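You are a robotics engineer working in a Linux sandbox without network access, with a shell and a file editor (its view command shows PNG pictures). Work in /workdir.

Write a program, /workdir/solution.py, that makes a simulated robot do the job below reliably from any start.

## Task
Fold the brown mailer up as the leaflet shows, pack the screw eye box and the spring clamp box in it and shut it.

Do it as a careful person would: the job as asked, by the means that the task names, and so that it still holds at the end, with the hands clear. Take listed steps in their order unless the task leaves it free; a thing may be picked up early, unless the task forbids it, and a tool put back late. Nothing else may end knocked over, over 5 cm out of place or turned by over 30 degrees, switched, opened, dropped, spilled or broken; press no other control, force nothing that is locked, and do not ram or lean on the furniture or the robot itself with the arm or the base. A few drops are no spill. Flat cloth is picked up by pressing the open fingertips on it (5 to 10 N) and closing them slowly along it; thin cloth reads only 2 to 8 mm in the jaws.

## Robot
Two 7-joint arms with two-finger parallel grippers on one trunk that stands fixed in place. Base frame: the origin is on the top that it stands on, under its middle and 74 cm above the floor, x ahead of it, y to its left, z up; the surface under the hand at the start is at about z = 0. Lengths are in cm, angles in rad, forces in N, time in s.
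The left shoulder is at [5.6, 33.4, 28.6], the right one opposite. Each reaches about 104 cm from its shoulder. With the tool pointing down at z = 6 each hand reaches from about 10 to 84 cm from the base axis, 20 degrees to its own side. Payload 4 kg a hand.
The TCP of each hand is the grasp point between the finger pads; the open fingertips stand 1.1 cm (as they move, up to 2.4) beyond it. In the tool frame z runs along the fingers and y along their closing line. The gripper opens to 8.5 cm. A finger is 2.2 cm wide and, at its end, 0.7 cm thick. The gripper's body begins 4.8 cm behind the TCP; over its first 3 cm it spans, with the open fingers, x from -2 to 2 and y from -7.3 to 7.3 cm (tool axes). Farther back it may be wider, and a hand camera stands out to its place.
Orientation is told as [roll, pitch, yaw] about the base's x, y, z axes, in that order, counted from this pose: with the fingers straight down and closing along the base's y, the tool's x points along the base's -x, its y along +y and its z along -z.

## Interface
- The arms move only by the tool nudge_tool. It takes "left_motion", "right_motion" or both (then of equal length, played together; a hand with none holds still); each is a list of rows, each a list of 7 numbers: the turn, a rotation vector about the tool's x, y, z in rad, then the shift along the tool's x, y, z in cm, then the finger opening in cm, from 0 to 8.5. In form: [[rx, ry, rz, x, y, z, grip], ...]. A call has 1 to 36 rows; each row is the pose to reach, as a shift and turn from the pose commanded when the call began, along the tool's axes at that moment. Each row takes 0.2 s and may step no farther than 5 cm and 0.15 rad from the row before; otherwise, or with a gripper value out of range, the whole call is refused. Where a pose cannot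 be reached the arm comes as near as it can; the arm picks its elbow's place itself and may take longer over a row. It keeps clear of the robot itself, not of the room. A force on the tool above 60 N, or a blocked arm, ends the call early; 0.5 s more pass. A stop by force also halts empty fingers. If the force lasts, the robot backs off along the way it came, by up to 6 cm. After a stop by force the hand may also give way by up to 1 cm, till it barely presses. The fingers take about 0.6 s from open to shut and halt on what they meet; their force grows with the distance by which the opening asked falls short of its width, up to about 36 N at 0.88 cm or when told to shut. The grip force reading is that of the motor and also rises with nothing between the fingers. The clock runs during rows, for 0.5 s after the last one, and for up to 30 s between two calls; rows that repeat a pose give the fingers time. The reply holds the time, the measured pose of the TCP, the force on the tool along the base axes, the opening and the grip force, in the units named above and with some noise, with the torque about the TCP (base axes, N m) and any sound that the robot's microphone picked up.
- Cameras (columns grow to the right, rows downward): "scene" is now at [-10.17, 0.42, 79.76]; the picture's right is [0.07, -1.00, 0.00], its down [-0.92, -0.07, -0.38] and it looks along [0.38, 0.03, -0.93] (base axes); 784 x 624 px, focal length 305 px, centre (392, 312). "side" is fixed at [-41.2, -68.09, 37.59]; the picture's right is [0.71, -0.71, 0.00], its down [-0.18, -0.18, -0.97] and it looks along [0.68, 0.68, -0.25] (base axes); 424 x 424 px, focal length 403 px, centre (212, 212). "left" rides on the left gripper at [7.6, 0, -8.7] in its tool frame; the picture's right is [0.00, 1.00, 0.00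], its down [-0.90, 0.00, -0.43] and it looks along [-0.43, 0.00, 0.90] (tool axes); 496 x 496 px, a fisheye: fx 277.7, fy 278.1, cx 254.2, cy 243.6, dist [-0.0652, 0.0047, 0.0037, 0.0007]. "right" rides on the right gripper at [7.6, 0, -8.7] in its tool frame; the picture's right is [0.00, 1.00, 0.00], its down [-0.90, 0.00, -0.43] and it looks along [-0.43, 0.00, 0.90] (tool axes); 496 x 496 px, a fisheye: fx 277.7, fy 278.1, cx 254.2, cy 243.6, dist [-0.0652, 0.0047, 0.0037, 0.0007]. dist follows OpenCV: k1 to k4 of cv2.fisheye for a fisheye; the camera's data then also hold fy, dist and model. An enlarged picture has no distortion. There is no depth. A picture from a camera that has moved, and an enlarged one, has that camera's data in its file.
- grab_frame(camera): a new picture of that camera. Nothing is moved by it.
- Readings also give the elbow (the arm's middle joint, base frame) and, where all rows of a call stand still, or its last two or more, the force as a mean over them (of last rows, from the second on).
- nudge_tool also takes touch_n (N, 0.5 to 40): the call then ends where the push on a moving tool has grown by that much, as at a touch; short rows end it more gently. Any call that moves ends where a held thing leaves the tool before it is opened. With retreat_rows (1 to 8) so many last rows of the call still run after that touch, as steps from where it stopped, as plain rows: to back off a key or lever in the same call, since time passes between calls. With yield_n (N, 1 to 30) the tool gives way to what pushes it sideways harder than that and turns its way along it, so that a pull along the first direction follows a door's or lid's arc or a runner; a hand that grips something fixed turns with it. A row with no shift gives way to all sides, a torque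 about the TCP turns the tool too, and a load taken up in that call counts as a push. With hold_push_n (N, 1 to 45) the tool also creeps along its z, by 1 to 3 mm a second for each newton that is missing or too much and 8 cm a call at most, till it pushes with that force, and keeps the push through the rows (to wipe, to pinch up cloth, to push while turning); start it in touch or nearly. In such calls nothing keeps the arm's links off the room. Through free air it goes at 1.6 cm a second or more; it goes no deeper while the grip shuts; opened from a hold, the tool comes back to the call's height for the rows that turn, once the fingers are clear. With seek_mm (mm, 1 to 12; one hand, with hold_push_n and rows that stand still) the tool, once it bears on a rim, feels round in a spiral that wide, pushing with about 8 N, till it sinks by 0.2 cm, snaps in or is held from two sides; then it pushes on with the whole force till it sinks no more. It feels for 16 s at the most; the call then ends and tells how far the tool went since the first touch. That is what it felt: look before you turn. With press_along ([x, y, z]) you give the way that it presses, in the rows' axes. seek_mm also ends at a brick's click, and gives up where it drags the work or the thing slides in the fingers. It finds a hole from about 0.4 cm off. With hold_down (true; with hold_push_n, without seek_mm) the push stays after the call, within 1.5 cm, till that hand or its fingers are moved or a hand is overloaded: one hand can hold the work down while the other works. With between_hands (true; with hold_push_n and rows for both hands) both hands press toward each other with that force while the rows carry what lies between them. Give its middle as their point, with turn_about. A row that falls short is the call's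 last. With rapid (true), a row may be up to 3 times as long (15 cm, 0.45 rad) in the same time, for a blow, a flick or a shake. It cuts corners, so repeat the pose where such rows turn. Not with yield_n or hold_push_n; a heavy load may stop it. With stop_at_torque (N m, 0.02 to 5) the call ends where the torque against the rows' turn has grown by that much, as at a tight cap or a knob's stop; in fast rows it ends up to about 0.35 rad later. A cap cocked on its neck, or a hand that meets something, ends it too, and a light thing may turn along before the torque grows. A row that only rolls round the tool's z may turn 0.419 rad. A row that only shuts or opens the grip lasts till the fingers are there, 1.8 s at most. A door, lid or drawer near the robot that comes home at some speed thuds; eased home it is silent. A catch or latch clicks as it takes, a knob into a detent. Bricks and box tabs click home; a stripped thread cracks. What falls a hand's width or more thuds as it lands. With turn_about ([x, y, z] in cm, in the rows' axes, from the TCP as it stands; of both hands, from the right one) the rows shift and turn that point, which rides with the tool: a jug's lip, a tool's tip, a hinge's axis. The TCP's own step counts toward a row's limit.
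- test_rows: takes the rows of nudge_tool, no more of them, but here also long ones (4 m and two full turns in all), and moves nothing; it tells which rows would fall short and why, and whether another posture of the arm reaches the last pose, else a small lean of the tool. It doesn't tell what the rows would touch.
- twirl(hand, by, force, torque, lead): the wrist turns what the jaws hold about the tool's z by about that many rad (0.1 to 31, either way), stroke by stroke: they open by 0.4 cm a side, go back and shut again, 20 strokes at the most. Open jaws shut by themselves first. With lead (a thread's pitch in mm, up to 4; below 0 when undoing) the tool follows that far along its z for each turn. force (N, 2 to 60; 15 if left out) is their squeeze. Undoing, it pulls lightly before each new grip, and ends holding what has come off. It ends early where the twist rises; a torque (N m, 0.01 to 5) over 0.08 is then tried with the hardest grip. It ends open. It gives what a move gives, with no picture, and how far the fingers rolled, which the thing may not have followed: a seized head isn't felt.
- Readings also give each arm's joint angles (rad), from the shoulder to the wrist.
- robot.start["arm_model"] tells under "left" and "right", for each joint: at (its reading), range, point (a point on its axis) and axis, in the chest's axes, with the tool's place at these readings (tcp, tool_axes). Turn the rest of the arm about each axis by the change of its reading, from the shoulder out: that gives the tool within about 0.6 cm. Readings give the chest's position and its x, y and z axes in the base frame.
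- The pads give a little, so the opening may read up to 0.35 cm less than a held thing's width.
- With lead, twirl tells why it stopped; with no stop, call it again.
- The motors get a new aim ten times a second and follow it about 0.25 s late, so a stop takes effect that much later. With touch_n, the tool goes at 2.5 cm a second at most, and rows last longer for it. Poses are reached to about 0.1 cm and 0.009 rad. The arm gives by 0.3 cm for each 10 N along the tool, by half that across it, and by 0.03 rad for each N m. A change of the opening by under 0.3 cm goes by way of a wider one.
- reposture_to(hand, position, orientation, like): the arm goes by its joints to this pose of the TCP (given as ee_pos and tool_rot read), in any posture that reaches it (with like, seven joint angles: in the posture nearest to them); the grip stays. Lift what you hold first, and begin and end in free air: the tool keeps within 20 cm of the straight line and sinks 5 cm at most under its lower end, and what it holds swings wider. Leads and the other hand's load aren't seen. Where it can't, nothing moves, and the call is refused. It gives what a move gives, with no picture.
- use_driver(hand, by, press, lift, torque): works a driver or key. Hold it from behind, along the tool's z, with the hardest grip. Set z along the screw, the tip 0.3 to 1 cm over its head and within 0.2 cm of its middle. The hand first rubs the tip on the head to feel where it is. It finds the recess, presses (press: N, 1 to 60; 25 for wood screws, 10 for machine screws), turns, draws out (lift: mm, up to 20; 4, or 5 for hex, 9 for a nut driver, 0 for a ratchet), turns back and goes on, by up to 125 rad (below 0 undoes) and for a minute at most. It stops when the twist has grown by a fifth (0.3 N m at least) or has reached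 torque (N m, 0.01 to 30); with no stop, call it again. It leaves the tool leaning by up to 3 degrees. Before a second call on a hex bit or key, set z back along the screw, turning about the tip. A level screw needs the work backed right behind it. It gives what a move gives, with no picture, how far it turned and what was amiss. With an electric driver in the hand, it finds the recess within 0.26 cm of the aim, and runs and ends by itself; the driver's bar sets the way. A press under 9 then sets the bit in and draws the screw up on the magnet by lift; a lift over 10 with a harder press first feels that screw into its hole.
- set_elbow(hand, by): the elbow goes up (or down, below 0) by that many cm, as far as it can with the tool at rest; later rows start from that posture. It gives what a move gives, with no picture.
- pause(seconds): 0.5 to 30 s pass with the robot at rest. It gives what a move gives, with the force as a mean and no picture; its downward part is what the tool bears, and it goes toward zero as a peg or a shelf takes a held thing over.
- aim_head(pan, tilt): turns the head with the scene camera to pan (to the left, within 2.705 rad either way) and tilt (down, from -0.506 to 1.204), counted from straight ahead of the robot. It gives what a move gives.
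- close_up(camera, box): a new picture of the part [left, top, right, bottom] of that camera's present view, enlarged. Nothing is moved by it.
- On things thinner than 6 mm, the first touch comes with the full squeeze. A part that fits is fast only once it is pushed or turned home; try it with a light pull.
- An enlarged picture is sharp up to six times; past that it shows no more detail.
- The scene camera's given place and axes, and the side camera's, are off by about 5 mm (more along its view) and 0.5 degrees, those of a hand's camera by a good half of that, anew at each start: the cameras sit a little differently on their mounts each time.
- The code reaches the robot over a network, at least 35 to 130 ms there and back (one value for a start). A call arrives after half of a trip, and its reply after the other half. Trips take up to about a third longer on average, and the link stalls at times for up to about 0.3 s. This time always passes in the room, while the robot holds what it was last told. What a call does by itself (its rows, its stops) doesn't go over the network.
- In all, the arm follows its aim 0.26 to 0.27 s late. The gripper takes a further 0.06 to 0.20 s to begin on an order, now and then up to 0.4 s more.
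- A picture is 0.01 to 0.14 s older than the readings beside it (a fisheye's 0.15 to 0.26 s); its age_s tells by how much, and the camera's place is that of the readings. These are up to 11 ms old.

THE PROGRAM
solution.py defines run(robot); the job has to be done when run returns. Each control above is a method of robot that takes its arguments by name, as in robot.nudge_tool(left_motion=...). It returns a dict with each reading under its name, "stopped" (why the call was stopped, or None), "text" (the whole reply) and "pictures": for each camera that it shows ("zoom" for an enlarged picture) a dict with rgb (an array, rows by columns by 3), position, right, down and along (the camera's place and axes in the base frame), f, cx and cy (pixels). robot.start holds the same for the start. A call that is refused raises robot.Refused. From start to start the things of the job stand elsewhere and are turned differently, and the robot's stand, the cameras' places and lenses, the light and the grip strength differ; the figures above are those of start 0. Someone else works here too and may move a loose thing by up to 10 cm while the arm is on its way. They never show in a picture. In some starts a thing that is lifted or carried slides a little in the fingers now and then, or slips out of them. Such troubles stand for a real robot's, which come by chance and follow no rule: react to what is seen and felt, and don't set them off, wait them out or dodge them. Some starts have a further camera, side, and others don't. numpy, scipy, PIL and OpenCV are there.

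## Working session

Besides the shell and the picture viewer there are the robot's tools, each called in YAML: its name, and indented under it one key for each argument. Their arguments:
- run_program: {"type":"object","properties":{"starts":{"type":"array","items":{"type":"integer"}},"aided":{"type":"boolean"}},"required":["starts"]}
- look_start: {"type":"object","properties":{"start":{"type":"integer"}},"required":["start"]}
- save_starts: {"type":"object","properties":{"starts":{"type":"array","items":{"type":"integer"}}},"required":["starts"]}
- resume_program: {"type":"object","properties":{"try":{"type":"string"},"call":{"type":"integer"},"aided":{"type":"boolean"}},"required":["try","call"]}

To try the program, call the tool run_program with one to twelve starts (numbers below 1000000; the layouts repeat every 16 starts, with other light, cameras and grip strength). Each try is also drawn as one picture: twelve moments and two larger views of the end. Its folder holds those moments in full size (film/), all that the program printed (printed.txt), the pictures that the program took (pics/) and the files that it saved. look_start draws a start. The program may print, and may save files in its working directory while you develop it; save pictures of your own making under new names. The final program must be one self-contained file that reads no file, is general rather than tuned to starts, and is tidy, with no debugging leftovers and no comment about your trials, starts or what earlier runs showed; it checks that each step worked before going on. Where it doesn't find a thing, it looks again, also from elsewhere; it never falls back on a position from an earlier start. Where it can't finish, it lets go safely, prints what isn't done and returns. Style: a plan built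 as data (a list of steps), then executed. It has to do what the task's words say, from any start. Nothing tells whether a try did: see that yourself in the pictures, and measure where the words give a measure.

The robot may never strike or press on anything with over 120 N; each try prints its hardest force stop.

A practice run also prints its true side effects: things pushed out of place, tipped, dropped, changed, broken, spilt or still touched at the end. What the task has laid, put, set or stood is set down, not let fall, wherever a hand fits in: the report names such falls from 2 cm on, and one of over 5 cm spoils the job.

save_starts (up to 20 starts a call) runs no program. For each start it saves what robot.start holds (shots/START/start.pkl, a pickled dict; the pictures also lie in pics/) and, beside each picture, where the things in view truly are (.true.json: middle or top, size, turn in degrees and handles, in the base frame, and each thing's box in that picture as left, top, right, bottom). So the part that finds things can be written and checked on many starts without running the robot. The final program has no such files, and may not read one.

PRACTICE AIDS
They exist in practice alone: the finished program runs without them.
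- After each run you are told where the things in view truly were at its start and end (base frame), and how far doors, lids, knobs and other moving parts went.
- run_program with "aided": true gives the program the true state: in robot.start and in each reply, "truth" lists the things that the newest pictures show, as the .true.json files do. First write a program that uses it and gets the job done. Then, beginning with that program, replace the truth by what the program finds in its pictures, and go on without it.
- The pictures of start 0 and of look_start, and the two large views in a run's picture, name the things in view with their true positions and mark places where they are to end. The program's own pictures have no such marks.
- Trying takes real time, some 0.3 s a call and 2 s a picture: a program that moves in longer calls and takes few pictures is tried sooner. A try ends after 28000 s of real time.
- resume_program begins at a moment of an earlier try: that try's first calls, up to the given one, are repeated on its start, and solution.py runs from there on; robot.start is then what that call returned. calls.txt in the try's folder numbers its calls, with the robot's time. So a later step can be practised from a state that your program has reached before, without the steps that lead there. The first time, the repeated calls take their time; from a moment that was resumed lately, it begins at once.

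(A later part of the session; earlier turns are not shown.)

```bash
cd /workdir && cat src/a_base.py && cat mk dr && cat dev.py
```

```text
"""Fold a roll-end mailer with two hands, pack two small boxes in it and shut it.

Lengths are in cm and angles in degrees. The mailer's frame has its origin under the middle of
its floor, u along the front wall, v toward the lid and z up. A pose is (x, y, yaw).
"""
import contextlib
import itertools
import re
from collections import namedtuple

import cv2
import numpy as np
from scipy import ndimage
from scipy.spatial import cKDTree
from scipy.spatial.transform import Rotation


class Trouble(Exception):
    """A step did not have its effect. Snags are the stances, by hand, that an arm did not get to."""

    def __init__(self, message, snags=None):
        super().__init__(message)
        self.snags = snags or {}


# ---------------------------------------------------------------- geometry

def vec(*values):
    return np.array(values, float)


def sin(a):
    return np.sin(np.radians(a))


def cos(a):
    return np.cos(np.radians(a))


def wrap(a):
    return (a + 180) % 360 - 180


def norm(v):
    return np.linalg.norm(v, axis=-1)


def unit(v):
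    return v / np.maximum(norm(v), 1e-9)[..., None]


def dot(a, b):
    return (a * b).sum(-1)


def heading(v):
    return np.degrees(np.arctan2(v[..., 1], v[..., 0]))


def turn(rotvec):
    return Rotation.from_rotvec(rotvec, degrees=True).as_matrix()


def rx(a):
    return turn([a, 0, 0])


def ry(a):
    return turn([0, a, 0])


def rz(a):
    c, s, zero = cos(a), sin(a), np.zeros(np.shape(a))
    return np.stack([c, -s, zero, s, c, zero, zero, zero, zero + 1], -1).reshape(*np.shape(a), 3, 3)


def to_world(pose, points):
    """Points (n, 3) of a thing at one pose (3,) or at many (m, 3)."""
    pose, points = np.asarray(pose, float), np.asarray(points, float)
    moved = points @ np.swapaxes(rz(pose[..., 2]), -1, -2)
    origin = pose * [1, 1, 0]
    return moved + (origin[:, None] if pose.ndim > 1 else origin)


def to_local(pose, points):
    return (points - pose * [1, 1, 0]) @ rz(pose[2])


def along_outline(corners, pitch, trim=0.0):
    """Points on a closed outline, and the direction of the outline at each."""
    points, directions = [], []
    for a, b in zip(corners, np.roll(corners, -1, 0)):
        length = norm(b - a)
        if length > 2 * trim:
            for s in np.linspace(trim, length - trim, int((length - 2 * trim) / pitch) + 2):
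                points.append(a + unit(b - a) * s)
                directions.append(unit(b - a))
    return np.array(points), np.array(directions)


UP = vec(0, 0, 1)

# ---------------------------------------------------------------- the things

CARD = 0.3
Panel = namedtuple("Panel", "parent hinge axis outline")


def rectangle(u0, u1, v0, v1):
    return [(u0, v0), (u1, v0), (u1, v1), (u0, v1)]


def blank_panels():
    """Each panel turns on a crease of the same name. The floor tips up while the lid outweighs it."""
    panels = {
        "floor": Panel("table", (0, 5.4), (-1, 0), rectangle(-9.3, 9.3, -5.4, 5.4)),
        "front": Panel("floor", (0, -5.4), (-1, 0), rectangle(-9, 9, -10.8, -5.4)),
        "back": Panel("floor", (0, 5.4), (1, 0), rectangle(-9, 9, 5.4, 10.9)),
        "lid": Panel("back", (0, 10.9), (1, 0), rectangle(-8.2, 8.2, 10.9, 21.3)),
        "flap": Panel("lid", (0, 21.3), (1, 0), [(-7.7, 21.3), (7.7, 21.3), (7.7, 24.3), (7.1, 25.4),
                                                 (6, 26), (-6, 26), (-7.1, 25.4), (-7.7, 24.3)]),
    }
    ear = np.array([(9, 5.7), (13.85, 5.7), (13.85, 9.1), (11.4, 10.5), (9, 10.6)])
    wing = [(8.2, 11.1), (9.5, 11.4), (10.5, 12.2), (12.7, 15.5), (12.7, 18.9), (8.2, 20.5)]
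    inner = [(15.5, -5.1), (20.6, -4.8), (20.6, -3.8), (20.9, -3.8), (20.9, -1.85), (20.6, -1.85)]
    inner += [(u, -v) for u, v in inner[::-1]]
    for s in (1, -1):
        for name, parent, u, outline in (
                ("front ear", "front", 9, ear * [1, -1]), ("back ear", "back", 9, ear), ("wing", "lid", 8.2, wing),
                ("outer", "floor", 9.3, rectangle(9.3, 14.8, -5.5, 5.5)),
                ("top", ("outer", s), 14.8, rectangle(14.8, 15.5, -5.3, 5.3)), ("inner", ("top", s), 15.5, inner)):
            panels[name, s] = Panel(parent, (s * u, 0), (0, -s), np.array(outline) * [s, 1])
    return panels


PANELS = blank_panels()
CREASES = list(PANELS)
MAILER = "mailer"
BOXES = {"screw eye box": (9.2, 4.6, 2.0), "spring clamp box": (7.6, 4.2, 1.8)}


def panel_frames(folds):
    """The turn and the shift of each panel, with the creases at these angles."""
    frames = {"table": (np.eye(3), np.zeros(3))}
    for name, own in zip(CREASES, turn([vec(*PANELS[name].axis, 0) * folds.get(name, 0) for name in CREASES])):
        rotation, shift = frames[PANELS[name].parent]
        hinge = vec(*PANELS[name].hinge, CARD / 2)
        frames[name] = rotation @ own, shift + rotation @ (hinge - own @ hinge)
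    return frames


def level(outline, z):
    return np.c_[outline, np.full(len(outline), z)]


def face(panel, corners):
    """A panel's name, a coarse outline, and fine outline points with their neighbours ahead and within."""
    points, directions = along_outline(corners, 0.7, 0.5)
    inward = corners.mean(0) - points
    inward = unit(inward - directions * dot(inward, directions)[:, None])
    return panel, along_outline(corners, 1.5)[0], np.array([points, points + directions, points + inward])


def box_faces(length, width, height):
    low, high = (level(rectangle(-length / 2, length / 2, -width / 2, width / 2), z) for z in (0, height))
    return [face("table", high)] + [face("table", np.array([low[i - 1], low[i], high[i], high[i - 1]])) for i in range(4)]


FACES = {MAILER: [face(name, level(panel.outline, z)) for name, panel in PANELS.items() for z in (0, CARD)],
         **{name: box_faces(*size) for name, size in BOXES.items()}}


class Shape:
    """The outlines of a thing in its own frame."""

    def __init__(self, name, folds, lift=0.0):
        self.name, self.folds, self.lift = name, folds, lift
        frames = panel_frames(folds)
        parts = [[points @ frames[panel][0].T + frames[panel][1] + lift * UP for points in both]
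                 for panel, *both in FACES[name]]
        self.outlines = [outline for outline, _ in parts]
        self.cloud = np.vstack(self.outlines)
        self.edge, ahead, within = np.concatenate([fine for _, fine in parts], 1)
        self.tangent, self.inward = ahead - self.edge, within - self.edge

    def bent(self, folds):
        return Shape(self.name, {**self.folds, **folds}, self.lift)
#!/bin/bash
# ./mk final | ./mk [LAST_RANK] [MAX_TROUBLES] [stateN.pkl to resume from]
if [ "$1" = final ]; then cat src/*.py > solution.py; else (cat src/*.py; echo "LAST_RANK=${1:-10}; MAX_TROUBLES=${2:-1}; STATE='$([ -n "$3" ] && base64 -w0 $3)'"; cat dev.py $X) > solution.py; fi
python3 -m py_compile solution.py; date +%T
#!/bin/bash
export OMP_NUM_THREADS=1 OPENBLAS_NUM_THREADS=1; echo "$@" | xargs -n1 -P2 sh -c 'python3 dry.py $0 2>&1 | grep -v "^  drag" | tail -${T:-12}'


# ======== dev layer
import pickle, traceback, time, sys
np.set_printoptions(precision=2, suppress=True, linewidth=200)
def LOG(*a):
    with open("log.txt", "a") as f: print(*a, file=f)
class Spy:
    def __init__(s, robot):
        s.r, s.start, s.Refused, s.n, s.T, s.clock = robot, robot.start, robot.Refused, 0, {}, 0
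        s.note(robot.start)
    def note(s, rep):
        s.clock = rep.get("clock", s.clock)
        for t in rep.get("truth") or ():
            k = t["name"].replace("brown mailer ", ""); s.T[k] = t
            if "mailer" not in t["name"] and k not in BOXES and "centre" in t:
                c = s.__dict__.setdefault("C", {}).setdefault(k, t["centre"])
                if norm(np.subtract(c, t["centre"])) > 0.15: LOG("   MOVED", s.n, k, np.subtract(t["centre"], c)); s.C[k] = t["centre"]
    def __getattr__(s, name):
        def call(**kw):
            try: rep = getattr(s.r, name)(**kw)
            except s.Refused as e: LOG("   REFUSED", s.n, name, e); raise
            s.n += 1; s.note(rep)
            if name in ("nudge_tool", "reposture_to", "set_elbow"):
                for l in rep["text"].split("\n"):
                    if not l.startswith(("clock", "left_", "right_", "chest", "head pan", "left joints", "right joints", "stops so far", "touch", "hardest press")): LOG("   !", s.n, l[:200])
                with open("q.txt", "a") as f:
                    for h in HANDS: print(int(h == "left"), *rep[h + "_ee_pos"], *rep[h + "_tool_rot"], *rep[h + "_joint angles"], *rep[h + "_elbow"], s.n, file=f)
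            return rep
        return call
    def pose(s, name):
        t = s.T.get("brown mailer" if name == MAILER else name)
        return vec(*t["centre"][:2], t.get("yaw", 0)) if t else np.full(3, np.nan)
    def angles(s):
        return " ".join("".join(w[0] for w in k.split()).upper() + f"={t['now']:.0f}" for k, t in sorted(s.T.items()) if abs(t.get("now", 0) - s.__dict__.setdefault("A", {}).get(k, 0)) > 2.5 and not s.A.update({k: t["now"]}))
def spy_on(action):
    plain = getattr(Worker, action)
    def wrapped(w, paths, *a, **kw):
        r = w.robot
        try: return plain(w, paths, *a, **kw)
        except Trouble as e:
            if not hasattr(e, "told"):
                e.told = 1; LOG("TROUBLE", r.n, w.tasks[0].name if w.tasks else "", action, e); w.troubles = getattr(w, "troubles", 0) + 1
                if w.troubles > MAX_TROUBLES: raise KeyboardInterrupt
            raise
        finally:
            f = kw.get("frame") or kw.get("name") or MAILER; true = r.pose(f); P = true if true[0] == true[0] else w.poses[f]; o = []
            for h in paths or ():
                m = w.arms.measured(h, w.arms.aim[h].grip)
                o.append(f"{h[0].upper()}{to_local(P, m.tip).round(1)} F{(w.arms.force(h) @ rz(P[2])).round().astype(int)} g{w.arms.width(h):.1f}" + (f" gf{w.arms.reply[h + '_gripper_force']:.0f}" if h in w.holds else ""))
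            d = w.poses[f] - true; d = np.r_[((d * [1, 1, 0]) @ rz(P[2]))[:2], wrap(d[2]) if f == MAILER else wrap(2 * d[2]) / 2].round(1)
            if action not in ("feel", "leave", "park", "find_edge") or sys.exc_info()[0]: LOG(f"#{r.n} t{r.clock:.0f} {action}", kw["task"].name if action == "finish" else "", *o, f"err{d}" if action in ("look", "drag", "carry") or abs(d * [1, 1, .25]).max() > 0.45 else "", r.angles(), "%d/%d,%.2f" % w.gauge.quality if action in ("look", "see_folded", "set_down", "see_packed") else "")
            if action in ("finish", "take", "drag", "carry"):
                pickle.dump(dict(tasks=[t.name for t in w.tasks], folds=w.folds, poses=w.poses, errors=w.gauge.errors, spread=w.gauge.spread,
                                 holds={h: (x.name, tuple(x.grip), x.pose) for h, x in w.holds.items()}, room=(w.room.sides, w.room.walls, w.room.stand)), open(f"state{r.n}.pkl", "wb"))
            if action == "finish" and kw["task"].rank >= LAST_RANK and (not w.tasks or w.tasks[0].rank > LAST_RANK) and LAST_RANK < 10: raise KeyboardInterrupt
    setattr(Worker, action, wrapped)
for _a in "look find_edge meet_flap reach park move press wait feel listen take leave finish carry drag set_down see_packed see_folded go_astride feel_down".split(): spy_on(_a)
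def ABBR(c): return {"floor": "fl", "front": "FW", "back": "BW", "lid": "L", "flap": "TF"}.get(c) or "LR"[c[1] > 0] + {"front ear": "FE", "back ear": "BE", "wing": "LW", "outer": "OW", "top": "WT", "inner": "IW"}[c[0]]
_pictures, _sight = Worker.pictures, Worker.sight
def _p(w, cams=CAMERAS): w.k = getattr(w, "k", 0) + 1; return [p for p in _pictures(w) if p.camera in cams]
def _s(w, shape, pics):
    r = w.robot; T = {"".join(x[0] for x in k.split()).upper(): t["now"] for k, t in r.T.items() if "now" in t}
    pickle.dump(dict(k=getattr(w, "k", 0), name=shape.name, folds=shape.folds, last=w.poses.get(shape.name), true=r.pose(shape.name), T=T, errors=w.gauge.errors, spread=w.gauge.spread), open(f"look{r.n}{'' if shape.name == MAILER else shape.name[:2]}.pkl", "wb"))
    f = _sight(w, shape, pics)
    if not f: LOG("   unseen", r.n, shape.name, getattr(w.gauge, "quality", ""))
    elif f[1].folds:
        bad = [f"{ABBR(c)} {a:.0f}/{T[ABBR(c)]:.0f}" for c, a in f[1].folds.items() if abs(a - T.get(ABBR(c), a)) > 9]
        if bad: LOG("   seen/true", *bad)
    return f
Worker.pictures, Worker.sight = _p, _s
if STATE:
    import base64
    S = pickle.loads(base64.b64decode(STATE))
    def _survey(w):
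        r = w.room = w.arms.room = Room.__new__(Room); r.snags = []; r.cells = np.moveaxis(np.indices(r.SIZE, np.float32), 0, -1) + r.LOW.astype(np.float32)
        r.sides, r.walls, r.stand = S["room"]; r.find_stand = lambda b: None; r.map_out(None)
        w.tasks = [t for t in JOB if t.name in S["tasks"] or (t.rank > 8 and "shut the lid" in S["tasks"])]; w.folds, w.poses, w.gauge.errors, w.gauge.spread = S["folds"], S["poses"], S["errors"], S["spread"]
        w.holds = {h: Hold(n, Stance(*g), p) for h, (n, g, p) in S["holds"].items()}; w.card = Shape(MAILER, w.folds)
    def _resume(w): _survey(w); w.stand_clear(); w.take_stock()
    Worker.survey = _resume
_run = run
def run(robot):
    r = Spy(robot)
    try: _run(r)
    except KeyboardInterrupt: pass
    except Exception: LOG(traceback.format_exc()); print("CRASH")
    r.A = {}; LOG("END", r.n, r.clock, round(time.process_time()), r.angles())
```

```bash
cd /workdir && cat src/c_arm.py src/d_stages.py
```

```text
# ---------------------------------------------------------------- the arms

HANDS = ("left", "right")
OTHER = {"left": "right", "right": "left"}
SHOULDER = {"left": vec(6, 33, 28.6), "right": vec(6, -33, 28.6)}
UPPER_ARM, FOREARM, WRIST_TO_TCP = 42.1, 31.4, 31.0

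# A hand's stance: the point between its fingertips, its tool axes and its opening.
Stance = namedtuple("Stance", "tip axes grip")


def finger_reach(grip):
    """How far the fingertips stand beyond the TCP."""
    return np.sqrt(5.75 ** 2 - (grip / 2 - 0.57) ** 2) - 3.32


def tool(camera, out=0, back=0):
    """Fingers down, the camera toward this heading, the wrist leaning toward +u and +v."""
    return rx(-back) @ ry(out) @ rz(camera) @ np.diag([1.0, -1, -1])


def stance(tip, axes, grip=0):
    return Stance(np.array(tip, float), axes, float(grip))


def shifted(s, by=(0, 0, 0), draw=0, grip=None):
    return Stance(s.tip + by - draw * s.axes[:, 2], s.axes, s.grip if grip is None else grip)


def swung(s, rotation, about):
    return Stance(about + rotation @ (s.tip - about), rotation @ s.axes, s.grip)


def mirrored(s, side=-1):
    return Stance(s.tip * [side, 1, 1], s.axes * np.outer([side, 1, 1], [1, side, 1]), s.grip)


def placed(s, pose):
    """A stance in a thing's frame, seen from the robot, for one pose of the thing or for many."""
    return Stance(to_world(pose, s.tip[None])[..., 0, :], rz(pose[..., 2]) @ s.axes, s.grip)


def pose_of(grip, s):
    """The pose of a thing that a hand in this stance holds by this grip."""
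    rotation = s.axes @ grip.axes.T
    return vec(*(s.tip - rotation @ grip.tip)[:2], heading(rotation[:, 0]))


def hand_balls(grip):
    """Balls round a hand: x, y in the tool's axes, height above the fingertips, radius."""
    finger = [(0, grip / 2 + 0.4, 1.2, 1.2), (0, grip / 2 + 0.6, 3.6, 1.4), (0, grip / 3 + 2.4, 6.4, 1.9),
              (0, grip / 7 + 4.6, 9.3, 1.8), (5, 2, 17.5, 2.9)]
    body = [(0, 0, 11, 3.6), (0, 0, 15, 4.1), (0, 0, 20, 4.8), (0, 0, 26.5, 5), (-3.7, 0, 12.5, 2.2), (8, 0, 12.2, 2.5)]
    return np.array(finger + [(x, -y, h, r) for x, y, h, r in finger] + body)


class Posture:
    """An arm with its elbow up, for one stance of its hand or for many."""

    def __init__(self, hand, s, elbow=None):
        self.hand, self.stance, shoulder = hand, s, SHOULDER[hand]
        along = s.axes[..., 2]
        self.wrist = s.tip - along * (WRIST_TO_TCP + finger_reach(s.grip))
        span, line = norm(self.wrist - shoulder), unit(self.wrist - shoulder)
        across = unit(np.cross(UP, line))
        near = np.clip((span ** 2 + UPPER_ARM ** 2 - FOREARM ** 2) / (2 * span), 0, UPPER_ARM)[..., None]
        if elbow is None:
            elbow = shoulder + line * near + np.cross(line, across) * np.sqrt(UPPER_ARM ** 2 - near ** 2)
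        forearm = unit(self.wrist - elbow)
        straight, aside, inward = dot(forearm, along), dot(across, along), dot(np.cross(across, forearm), along)
        flat = across - (forearm + along) * (aside / np.maximum(1 + straight, 0.05))[..., None]
        twist = np.arctan2(dot(flat, s.axes[..., 0]), -dot(flat, s.axes[..., 1]))
        roll = np.arctan2(np.clip(aside, -0.06, 0.06) - aside, abs(inward) + 0.08) * np.tanh(8 * inward + 1)
        bend = np.degrees(np.arccos(np.clip(straight, -1, 1)))
        self.roll, self.bend = np.degrees(roll), bend * np.sign(8 * inward + 1)
        self.last_joint = wrap(np.degrees(twist - roll))
        self.slack = np.min([span - 24.6, 71.5 - span, (112 - bend) / 3, (168 - abs(self.last_joint)) / 7,
                             (150 - abs(heading(line))) / 7, norm((self.wrist - shoulder)[..., :2]) - 9], 0)
        self.elbow = elbow
        self.limbs = np.stack([s.tip - along * 19, s.tip - along * 26] + list(np.linspace(self.wrist, elbow, 5))
                              + list(np.linspace(elbow, shoulder, 5)[1:3]), -2)
        self.limb_radii = vec(4.6, 4.6, 5, 5.5, 5.8, 6.5, 7.8, 7.5, 7)

    def balls(self):
        hand = hand_balls(self.stance.grip)
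        middles = self.stance.tip[..., None, :] + (hand[:, :3] * [1, 1, -1]) @ np.swapaxes(self.stance.axes, -1, -2)
        return np.concatenate([middles, self.limbs[..., 2:, :]], -2), np.r_[hand[:, 3], self.limb_radii[2:] + 0.4]

    def room_slack(self, room):
        """The least margin, in about cm, to the ends of the joints, to the room and to where the arm has snagged."""
        middles, radii = self.balls()
        snags = [norm(self.wrist - snag.wrist) / 3 - 0.8 for snag in room.snags if snag.hand == self.hand]
        return np.min([self.slack, (room.gap(middles) - radii).min(-1) - 0.5, *snags], 0)


def ball_gap(a, a_radii, b, b_radii):
    return (norm(a[..., :, None, :] - b[..., None, :, :]) - a_radii[:, None] - b_radii).min((-1, -2))


# ---------------------------------------------------------------- the job as steps
#
# A stage is written for a "work" hand on the mailer's +u side and a "hold" hand on its -u side.
# cast() mirrors it where needed and gives the two roles to the left and the right hand.

Step = namedtuple("Step", "action paths options")
Stage = namedtuple("Stage", "steps folds sweep held_before held_after")
Task = namedtuple("Task", "rank name stage choices")


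def step(action, work=(), hold=(), **options):
    paths = {"work": work, "hold": hold}
    return Step(action, {role: [p] if isinstance(p, Stance) else p for role, p in paths.items() if p}, options)


def cast(steps, work_hand, side=1):
    hands = {"work": work_hand, "hold": OTHER[work_hand]}
    return [Step(action, {hands[role]: [mirrored(s, side) for s in path] for role, path in paths.items()}, options)
            for action, paths, options in steps]


def above(s, z):
    return shifted(s, UP * (z - s.tip[2]))


def opened(s, grip):
    return shifted(s, grip=grip)


def card_points(*states):
    """Points on the card as its creases go through these states."""
    between = [{name: a.get(name, 0) * (1 - t) + b[name] * t for name in b}
               for a, b in zip(states, states[1:]) for t in (0.2, 0.45, 0.7)]
    points = np.vstack([Shape(MAILER, folds).cloud for folds in (*states, *between)])
    points = points[np.argsort(-norm(points))]
    return points[np.unique(np.rint(points / 3), axis=0, return_index=True)[1]]


def rolled_points(points, side, pivot, angle):
    about = vec(-side * pivot, 0, 0)
    return about + (points - about) @ ry(side * angle)


def wall_grip(high=False):
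    """The pinch on the front wall by which the mailer is held and carried; high, it clears the contents."""
    return stance((-5.5, -5.4, 3 if high else 1.4), tool(180))


def rolled_grip(pivot, angle):
    return swung(wall_grip(), ry(-angle), vec(-pivot, 0, 0))


def take_wall(high, angle):
    """The closing fingers follow the wall from this angle to upright."""
    def astride(a, play):
        low, top = grip.tip[2] * cos(a), 5.4 * cos(a)
        return shifted(grip, (0, -(low + top) / 2, grip.tip[2] * (sin(a) - 1)), grip=max(top - low + play, 1))

    grip = wall_grip(high)
    wide = shifted(astride(angle, 0), (0, -1.5 + 2 * cos(angle), 0), grip=7.5)
    closing = [astride(a, 0.3) for a in np.arange(angle, 90, 8)]
    return [step("reach", hold=above(wide, 9)),
            step("look"),
            step("move", hold=[above(wide, 9), wide, astride(angle, 2), *closing] + [shifted(grip, 0.3 * UP)] * 3 + [grip]),
            step("take", hold=grip)]


def leave_wall(high):
    grip = wall_grip(high)
    wide = shifted(grip, (0, -1.5, 0), grip=5)
    return [step("move", hold=[opened(grip, 1.3)] * 4 + [wide, above(wide, 9)]), step("leave")]


def front_wall(folds, side, lean):
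    """One stroke pries the wall's edge off the table by friction, a second gets under it."""
    def pad(angle, radius, lift=0.0, u=-2.5, tilt=6):
        edge = vec(u, -5.4 - radius * cos(angle), lift + radius * sin(angle))
        return stance(edge + rx(tilt) @ vec(0, 1.75, 0), tool(180, 0, -tilt), 3.5)

    floor, grip = stance((1.8, 3, CARD + 1.1 * sin(lean)), tool(0, lean), 6.5), wall_grip()
    steps = [
        step("reach", work=above(floor, 4), hold=pad(0, 6.3, 4)),
        step("look"),
        step("move", work=above(floor, 1.5), hold=pad(0, 6.3, 0.8)),
        step("press", work=floor, push=(0, -6, -35)),
        step("press", hold=pad(0, 6.1), push=(0, 0, -2.5)),
        step("find_edge", hold=pad(0, 5.3), push=(0, 13.5, -3)),
        step("move", hold=[pad(a, 5.3 + 0.3 * sin(a)) for a in range(4, 45, 4)], pace=1, bearing=True),
        step("move", hold=[pad(35, 5), pad(25, 6.5), pad(0, 6.3, 0.8, tilt=12), pad(0, 6.3, 0.2, -5.5, 17)]
             + [pad(a, 4.6, -1.1, -5.5, 17) for a in range(15, 86, 10)], pace=1.5),
        step("move", hold=[shifted(grip, (0, 0.6, 0), grip=3), opened(grip, 1.2), grip, grip], pace=1.5),
        step("move", work=above(floor, 9)),
        step("take", hold=grip),
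    ]
    return Stage(steps, {**folds, "front": 48}, card_points(folds, {**folds, "front": 90}), False, True)


def back_wall(folds, side):
    """The blank is rolled till a wing stands clear; lifted by that wing, floor and back wall rise in turn."""
    def pad(floor, wall, depth=1.8, push=0.2):
        slope = floor + wall
        lean, grip = np.interp(slope, [7, 25, 45, 80], [23, 18, 18, 4]), np.interp(slope, [20, 60], [8.5, 5])
        edge = vec(10.2, -5.4 - push, 0.15) + rx(floor) @ vec(0, 10.8, 0) + rx(slope) @ vec(0, 14.8, 0)
        return stance(edge - rx(-lean) @ vec(0, grip / 2, depth), tool(0, 0, lean), grip)

    pivot, roll = 18, 9
    near = pad(7, 0, 2.6, -1.5)
    after = {**folds, "front": 79, "back": 9, "floor": 7, "lid": 1, ("wing", 1): 1, ("wing", -1): 1}
    steps = [
        step("reach", work=above(near, 9)),
        step("look"),
        step("move", work=above(near, 9), hold=rolled_grip(pivot, roll)),
        step("move", work=[near, pad(7, 0, 2.6, 0.4)], pace=1.5),
        step("move", work=[pad(12, 0, 2.2, 0.3), pad(18, 0)], hold=[rolled_grip(pivot, 5), wall_grip()], pace=2),
        step("move", work=[pad(25, 0), pad(32, 3), pad(38, 6, 2, 0.1)]
             + [pad(43, a, 2.2, 0) for a in (13, 20, 28, 36, 44, 50, 56)], pace=2),
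        step("wait", seconds=1.5),
        step("move", work=[pad(43, 35, 2.2, 0), pad(30, 27, 2, -0.5), pad(15, 22, 2, -1), pad(0, 20, 1.5, -2),
                           above(pad(0, 20, 1.5, -2), 14)], pace=3),
        step("see_folded", folds=after, crease="back", least=4.5),
    ]
    lifted = [vec(0, -5.4, 0) + (card_points({**folds, "front": 90 + a, "back": a}) + [0, 5.4, 0]) @ rx(-a)
              for a in (12, 28, 45)]
    sweep = np.vstack(lifted + [rolled_points(card_points(folds), side, pivot, roll)])
    return Stage(steps, after, sweep, True, True)


def creases(folds, side):
    """Both walls are pressed far over, so that they spring back to upright and no farther."""
    def behind(wall, angle, radius, u=3.0, lean=0):
        v = 5.4 + radius * cos(angle) + 0.15 * sin(angle) + np.interp(angle, [90, 135], [1.25, 0.65])
        return stance((u, wall * v, 0.15 + radius * sin(angle) - 0.15 * cos(angle) + 1.1 * sin(lean)), tool(0, lean))

    def under_flap(angle, gap=0.0):
        """The fingers lie aslant under the flap's side edge, close to the lid."""
        edge = vec(7.7 + gap, 5.4, 0.15) + rx(angle) @ vec(0, np.interp(angle, [16, 50], [17.6, 16.3]), -0.15)
        return stance(edge + (0, 1.25 * sin(angle), 0) + ry(35) @ vec(1.1, 0, -2.4), tool(0, 35))

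    far_side = stance((-19, 0, CARD + 0.1), tool(180, -7), 7.6)
    ears_bent = {(ear, s): angle for ear, angle in (("front ear", -11), ("back ear", -27)) for s in (1, -1)}
    flat = {**folds, "floor": 0}
    after = {**flat, "front": 87, "back": 88, **ears_bent}
    steps = [
        step("reach", work=above(under_flap(11.5, 2.5), 7), hold=above(far_side, 4)),
        step("look"),
        step("move", work=under_flap(11.5, 2.5), hold=above(far_side, 1.3)),
        step("press", hold=far_side, push=(0, 0, -30)),
        step("move", work=[under_flap(11.5), under_flap(16, -0.2)], pace=1.2),
        step("move", work=[under_flap(a, -0.3) for a in range(24, 88, 9)]
             + [behind(1, a, 13.3, 6.8, 35) for a in (97, 108, 120)] + [behind(1, 128, 12.5, 5, 20)], pace=2),
        step("move", work=[behind(1, 132, 10), behind(1, 134, 6)], pace=2),
        step("move", work=[behind(1, a, 6) for a in (141, 148, 155, 161)], pace=0.4),
        step("move", work=behind(1, 165, 6), pace=0.04),
        step("wait", seconds=2.5),
        step("move", work=[behind(1, 134, 6), behind(1, 131, 12)]
             + [behind(1, a, 17.5) for a in (126, 112, 100, 88, 74)]
             + [stance((3, v, z), tool(0)) for v, z in ((12, 23), (-12.5, 23), (-12.5, 0.8), (-11, 1.6), (-9.2, 2.8))]
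             + [behind(-1, a, np.interp(a, [90, 130], [3.5, 4.6])) for a in (90, 105, 120, 134)], pace=3.5),
        step("move", work=[behind(-1, a, 4.6) for a in (144, 154, 164)], pace=0.4),
        step("wait", seconds=2),
        step("move", work=[behind(-1, a, 4.4) for a in (130, 110, 90, 70)] + [stance((3, -9, 9), tool(0))], pace=3),
        step("move", hold=above(far_side, 9)),
        step("see_folded", folds=after, crease="back", least=68),
    ]
    sweep = card_points(flat, {**flat, "back": 90}, {**flat, "back": 160})
    return Stage(steps, after, sweep, False, False)


def ears(folds, side):
    """The back ear is drawn round under the wing by an open finger, the front ear pushed by the shut ones.
    Each is then pinched where it should stand."""
    back = [stance(tip, tool(*angles), grip) for tip, angles, grip in (
        ((17.6, 7.8, 1.7), (30, 19, 6), 8.5), ((14.4, 6.9, 1.7), (32, 25, 6), 8.5), ((15.2, 4.6, 1.3), (30, 20, 6), 8.5),
        ((13.9, 1.3, 1.3), (10, 18, 4), 8), ((11.6, 0.4, 1.4), (-18, 18, -2), 6), ((9.6, 0.5, 1.6), (-50, 12, -11), 4.5),
        ((7.2, 1.4, 1.5), (-85, 7, -16), 4), ((5, 1.7, 1.3), (-90, 6, -17), 4), ((3.6, 3.05, 1.2), (-90, 6, -22), 4))]
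    front = [stance((u, v, 2.4), tool(-90, 8)) for u, v in (
        (13.2, -9), (13.9, -6.6), (13.5, -4.6), (12.2, -2.8), (10.4, -1.4), (8.6, -1.2), (7.2, -1.9), (6.3, -2.95))]

    def feel_ear(v, lean, then):
        pinch = stance((9, v, 2.4), tool(-90, 4, lean))
        return [step("move", work=[above(opened(pinch, 3.5), z) for z in (7, 2.4)] + [opened(pinch, 1), pinch, pinch], pace=3),
                step("feel", work=pinch, what="ear"),
                step("move", work=[opened(pinch, 2)] * 3 + [above(opened(pinch, 2), 7), *then])]

    steps = [
        step("reach", work=above(back[0], 8)),
        step("press", hold=wall_grip(), push=(0, 0, -13)),
        step("look"),
        step("move", work=[above(back[0], 8)] + back, pace=2),
        step("wait", seconds=1.5),
        step("move", work=[back[-2], back[-3], shifted(back[-3], (0, -1, 5.4))]),
        *feel_ear(1.7, -14, [above(front[0], 7), front[0]]),
        step("move", work=front[1:], pace=1.5),
        step("wait", seconds=1.5),
        step("move", work=[*front[:-5:-1], above(front[-4], 7)]),
        *feel_ear(-2, 0, []),
        step("move", work=above(front[-4], 9), hold=wall_grip()),
    ]
    after = {**folds, ("front ear", side): 87, ("back ear", side): 87}
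    return Stage(steps, after, card_points(folds), True, True)


def side_wall(folds, side):
    """The back wall is pushed upright by its wing, lest its ear jam the roll. The mailer is then tipped
    to get under the side wall's edge, and that wall is raised, rolled in, pinched and pressed home."""
    def ramp(u, z, lean=25, gap=0.0):
        axes = tool(-90, lean, -5)
        return stance(vec(u, -0.4, z) + 2.3 * axes[:, 2] + ry(lean) @ vec(1.25 + gap, 0, 0), axes)

    def raised(angle):
        edge = ry(-angle) @ vec(11.3, 0, -0.15)
        return ramp(9.3 + edge[0], 0.25 + edge[2], np.interp(angle, [30, 80], [25, 0]))

    def astride(inner, z, grip):
        return stance((inner + grip / 2, -0.9, z), tool(-90, 0, -7), grip)

    pivot = 9.4 if ("outer", -side) in folds else 20.6
    roll = np.degrees(np.arcsin(6 / (20.6 + pivot)))
    near, pinch, top = ramp(20.3, 5.4, gap=1.2), astride(8.95, 2.4, 0), stance((8.9, 0.5, 6.05), tool(-90, 0, -12))
    righting = [stance((u, v, 12), tool(-90, 10)) for u, v in ((16.5, 10), (11.8, 11.5), (11.8, 5.9), (11.8, 8), (17, 7.5))]
    steps = [
        step("reach", work=righting[0]),
        step("look"),
        step("move", work=righting + [shifted(near, (1, 0, 4))], pace=2),
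        step("move", work=[shifted(near, (1, 0, 2)), near], hold=rolled_grip(pivot, roll), pace=2),
        step("move", work=ramp(20.3, 5.4)),
        step("move", work=[ramp(19.9, 5.5), raised(30)], hold=[rolled_grip(pivot, roll / 2), wall_grip()]),
        step("move", work=[raised(a) for a in (45, 60, 75, 90)], pace=2.5),
        step("move", work=[astride(8.3, 9.2, 0), astride(6.3, 8.2, 0), astride(4.8, 6.7, 0)], pace=2),
        step("move", work=astride(5.3, 6.6, 5.8), pace=0.5),
        step("move", work=[astride(*row) for row in (
            (5.3, 4.8, 5.4), (5.2, 3.2, 4.6), (5.8, 2, 3.7), (7, 1, 2.5), (8, 0.9, 1.5), (8.6, 0.9, 0.7),
            (8.95, 0.9, 0), (8.95, 0.9, 0))], pace=2),
        step("move", work=[above(opened(pinch, 1.3), z) for z in (0.9, 0.9, 0.9, 2.4)] + [pinch] * 3, pace=1),
        step("move", work=[above(pinch, 1.2), above(opened(pinch, 1), 0.9), above(opened(pinch, 1), 0.8)], pace=0.25),
        step("move", work=[above(opened(pinch, 2.5), z) for z in (0.8, 0.8, 7.5)] + [above(top, 7.5), above(top, 6.8)]),
        step("press", work=top, push=(0, 0, -16)),
        step("move", work=above(top, 9)),
        step("listen", sound="click"),
    ]
    after = {**folds, ("outer", side): 90, ("top", side): 90, ("inner", side): 90}
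    sweep = np.vstack([card_points(folds, {**folds, ("outer", side): 90}),
                       rolled_points(card_points(folds), side, pivot, roll)])
    return Stage(steps, after, sweep, True, True)


def box_grip(name, lean, end):
    """A grip across a small box, in its frame; the camera and the lean are toward this end."""
    offset = 1.4 if lean < 25 else 0
    grip = stance((offset, 0, 0.35 + 1.1 * sin(lean)), tool(0, lean), BOXES[name][1] - 1)
    return swung(grip, rz(end), vec(0, 0, 0))


def pick_box(name, grip, height):
    width = BOXES[name][1]
    wide = opened(grip, width + 2.6)
    return [step("reach", work=above(wide, 7), frame=name),
            step("look", frame=name),
            step("go_astride", work=wide, frame=name),
            step("move", work=[opened(grip, width + 0.6), grip, grip], frame=name),
            step("move", work=above(grip, height), frame=name, pace=2),
            step("take", work=grip, frame=name)]


def slide_box(name, way, camera, lean):
    """Draws a box toward this heading under the shut fingertips."""
    top = stance((0, 0, BOXES[name][2] + 1.1 * sin(lean)), rz(way) @ tool(camera, lean))
    end = shifted(top, rz(way) @ vec(7, 0, 0))
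    return [step("reach", work=above(top, 7), frame=name),
            step("look", frame=name),
            step("move", work=shifted(top, UP), frame=name),
            step("press", work=top, frame=name, push=(0, 0, -5)),
            step("move", work=[end, above(end, 7)], frame=name, pace=1, bearing=True)]


def pack(folds, side, name, u, lean):
    """The two boxes lie side by side and well back, so that the flap can pass in front of them."""
    down = shifted(placed(box_grip(name, lean, 0), vec(u, 0.9, -90)), CARD * UP)
    free = opened(down, BOXES[name][1] + 0.6)
    steps = [
        step("reach", work=shifted(down, (0, -3.2, 8))),
        step("look"),
        step("set_down", work=[shifted(down, (0, -0.7, 7)), shifted(down, (0, -0.7, 3)), free]),
        step("move", work=shifted(free, (0, -1.2, 8)), pace=2),
        step("see_packed", name=name),
    ]
    return Stage(steps, folds, card_points(folds), False, False)


LID_HINGE = vec(0, 5.4, 5.65)


def on_lid(s, lid):
    """A stance given from the hinge of the upright lid, with the lid tilted forward."""
    return shifted(swung(s, rx(lid), vec(0, 0, 0)), LID_HINGE)


def flap(folds, side):
    """The flap is pinched from the side and turned; it keeps enough spring to hold the lid shut."""
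    def pinch(angle, grip=0.0, draw=0):
        s = swung(stance((4, 0, 12.7), tool(0, 55), grip), rx(angle), vec(0, 0, 10.4))
        return shifted(on_lid(s, 0), draw=draw)

    steps = [
        step("reach", work=pinch(0, 6, 7)),
        step("look"),
        step("move", work=[pinch(0, 6, 7), pinch(0, 6), pinch(0, 2), pinch(0), pinch(0)]),
        step("feel", work=pinch(0), what="flap"),
        step("move", work=[pinch(a) for a in range(14, 113, 14)]),
        step("wait", seconds=1.5),
        step("feel", work=pinch(112), what="flap"),
        step("move", work=[pinch(a) for a in range(98, -11, -27)] + [pinch(0, 3)] * 3 + [pinch(0, 3, 7)]),
    ]
    return Stage(steps, {**folds, "flap": 12}, card_points(folds), True, True)


def over_lid(lid, radius, gap=0.0):
    """The shut fingers bear on the lid, this far from its hinge."""
    return stance(LID_HINGE + rx(lid) @ vec(-3.5, 0.15 + gap, radius) + [0, 1.1, 0.1], tool(-90, -14))


def wings(folds, side):
    """Both hands fold the wings in and tilt the lid, and one presses it down. The wings then hold it ajar."""
    def wing(angle, lid=0, grip=0.0, draw=0.0):
        s = swung(stance((10.8, 0, 5.8), tool(0), grip), rz(-angle), vec(8.2, 0, 0))
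        return shifted(on_lid(s, lid), draw=draw)

    def both(action, path, **options):
        return step(action, work=path, hold=[mirrored(s) for s in path], **options)

    after = {**folds, "front": 90, "back": 90, "lid": 66, ("wing", 1): 90, ("wing", -1): 90}
    drawn = wing(90, 42, 2.5, 4.2)
    away = [wing(90, 42, 2.5)] * 3 + [drawn, shifted(drawn, (4.5, 0, 0.5), grip=1)]
    steps = [
        both("reach", [wing(0, 0, 4.5, 6)]),
        step("look"),
        both("move", [wing(0, 0, 4.5, 6), wing(0, 0, 4.5), wing(0, 0, 1.5), wing(0), wing(0)]),
        both("feel", [wing(0)], what="wing"),
        both("move", [wing(a) for a in (15, 30, 45, 60, 75, 93)]
             + [wing(93, 10), wing(93, 20), wing(92, 31), wing(90, 42)]),
        step("move", hold=[mirrored(s) for s in away]
             + [stance((-13, 2, 14), tool(-90, -5)), over_lid(42, 7.5, 2), over_lid(42, 7.5)], pace=3),
        step("move", work=away + [stance((12, -9, 16.5), tool(-90, 8))], pace=3),
        step("move", hold=[over_lid(50, 7)] + [over_lid(lid, 6.6) for lid in (60, 73, 86)], pace=0.6),
        step("wait", seconds=1.5),
        step("move", hold=[over_lid(60, 6.6), over_lid(60, 5, 3)], pace=1.5),
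        step("see_folded", folds=after, crease="lid", least=46),
    ]
    return Stage(steps, after, card_points(folds), False, False)


def flap_edge(folds):
    rotation, shift = panel_frames(folds)["flap"]
    return rotation @ vec(0, 26, CARD / 2) + shift


def shut(folds, side):
    """One hand backs the mailer while the other pushes the flap's edge in over the front wall.
    That hand then bears on the wall, and the flap slides down its fingers as the lid is pressed."""
    def guide(v, z, back=-4):
        """The shut fingers, with their rear face at v."""
        return stance((2.8, v - 1.1, z + 0.2), tool(-90, 14, back))

    def backstop(gap, z=3.2):
        return stance((-0.5, 6.6 + gap, z), tool(-90, -14, 4), 8.5)

    after = {**folds, "lid": 90, "flap": 90}
    steps = [
        step("reach", work=guide(-11.7, 13.9, 10), hold=backstop(1.5, 9)),
        step("look"),
        step("move", hold=[backstop(1.5), backstop(0)], pace=1.5),
        step("meet_flap", work=[guide(-11.7, 9.5, 10), guide(-9, 9.2, 10), guide(-7.7, 8, 7), guide(-6.9, 6.2, 3),
                                guide(-4.4, 6)], edge=(0, -8.7, 10.9), shares=(1, 1, 0.6, 0, 0)),
        step("expect", folds={**folds, "lid": 40, "flap": 50}),
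        step("press", work=guide(-4.4, 5.55), push=(0, 0, -18), yielding=False),
        step("move", hold=[backstop(1.5), backstop(1.5, 9), over_lid(42, 6.6, 2), over_lid(42, 6.6)], pace=2.5),
        step("move", hold=[over_lid(lid, 6.6) for lid in (55, 66, 77)], pace=0.6),
        step("move", work=[guide(-4.5, 6.3), guide(-6.5, 7), guide(-7, 11)], pace=1.5),
        step("move", hold=over_lid(88, 6.6), pace=0.5),
        step("press", hold=over_lid(90, 6.6), push=(0, 0, -12)),
        step("wait", seconds=1.5),
        step("feel_down", hold=over_lid(90, 6.6, 0.1), what="lid"),
        step("move", hold=over_lid(90, 6.6, 5), pace=1.5),
        step("see_folded", folds=after, crease="lid", least=82),
    ]
    return Stage(steps, after, card_points(folds), False, False)


def choices(**options):
    return [dict(zip(options, values)) for values in itertools.product(*options.values())]


# Tasks of equal rank may be done in either order.
JOB = [
    Task(1, "raise the front wall", front_wall, choices(side=(1, -1), lean=(6, 22))),
    Task(2, "raise the back wall", back_wall, choices(side=(1, -1))),
    Task(3, "crease both walls", creases, choices(side=(1, -1))),
    Task(4, "fold in the right ears", ears, choices(side=[1])),
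    Task(4, "fold in the left ears", ears, choices(side=[-1])),
    Task(5, "roll in the right wall", side_wall, choices(side=[1])),
    Task(5, "roll in the left wall", side_wall, choices(side=[-1])),
    Task(6, "pack the screw eye box", pack, choices(side=[1], name=["screw eye box"], u=[-2.7], lean=(5, 20))),
    Task(7, "pack the spring clamp box", pack, choices(side=[1], name=["spring clamp box"], u=[3.3], lean=(5, 20))),
    Task(8, "fold the flap", flap, choices(side=(1, -1))),
    Task(9, "tuck in the wings", wings, choices(side=(1, -1))),
    Task(10, "tuck in the flap and shut the lid", shut, choices(side=(1, -1))),
]
```

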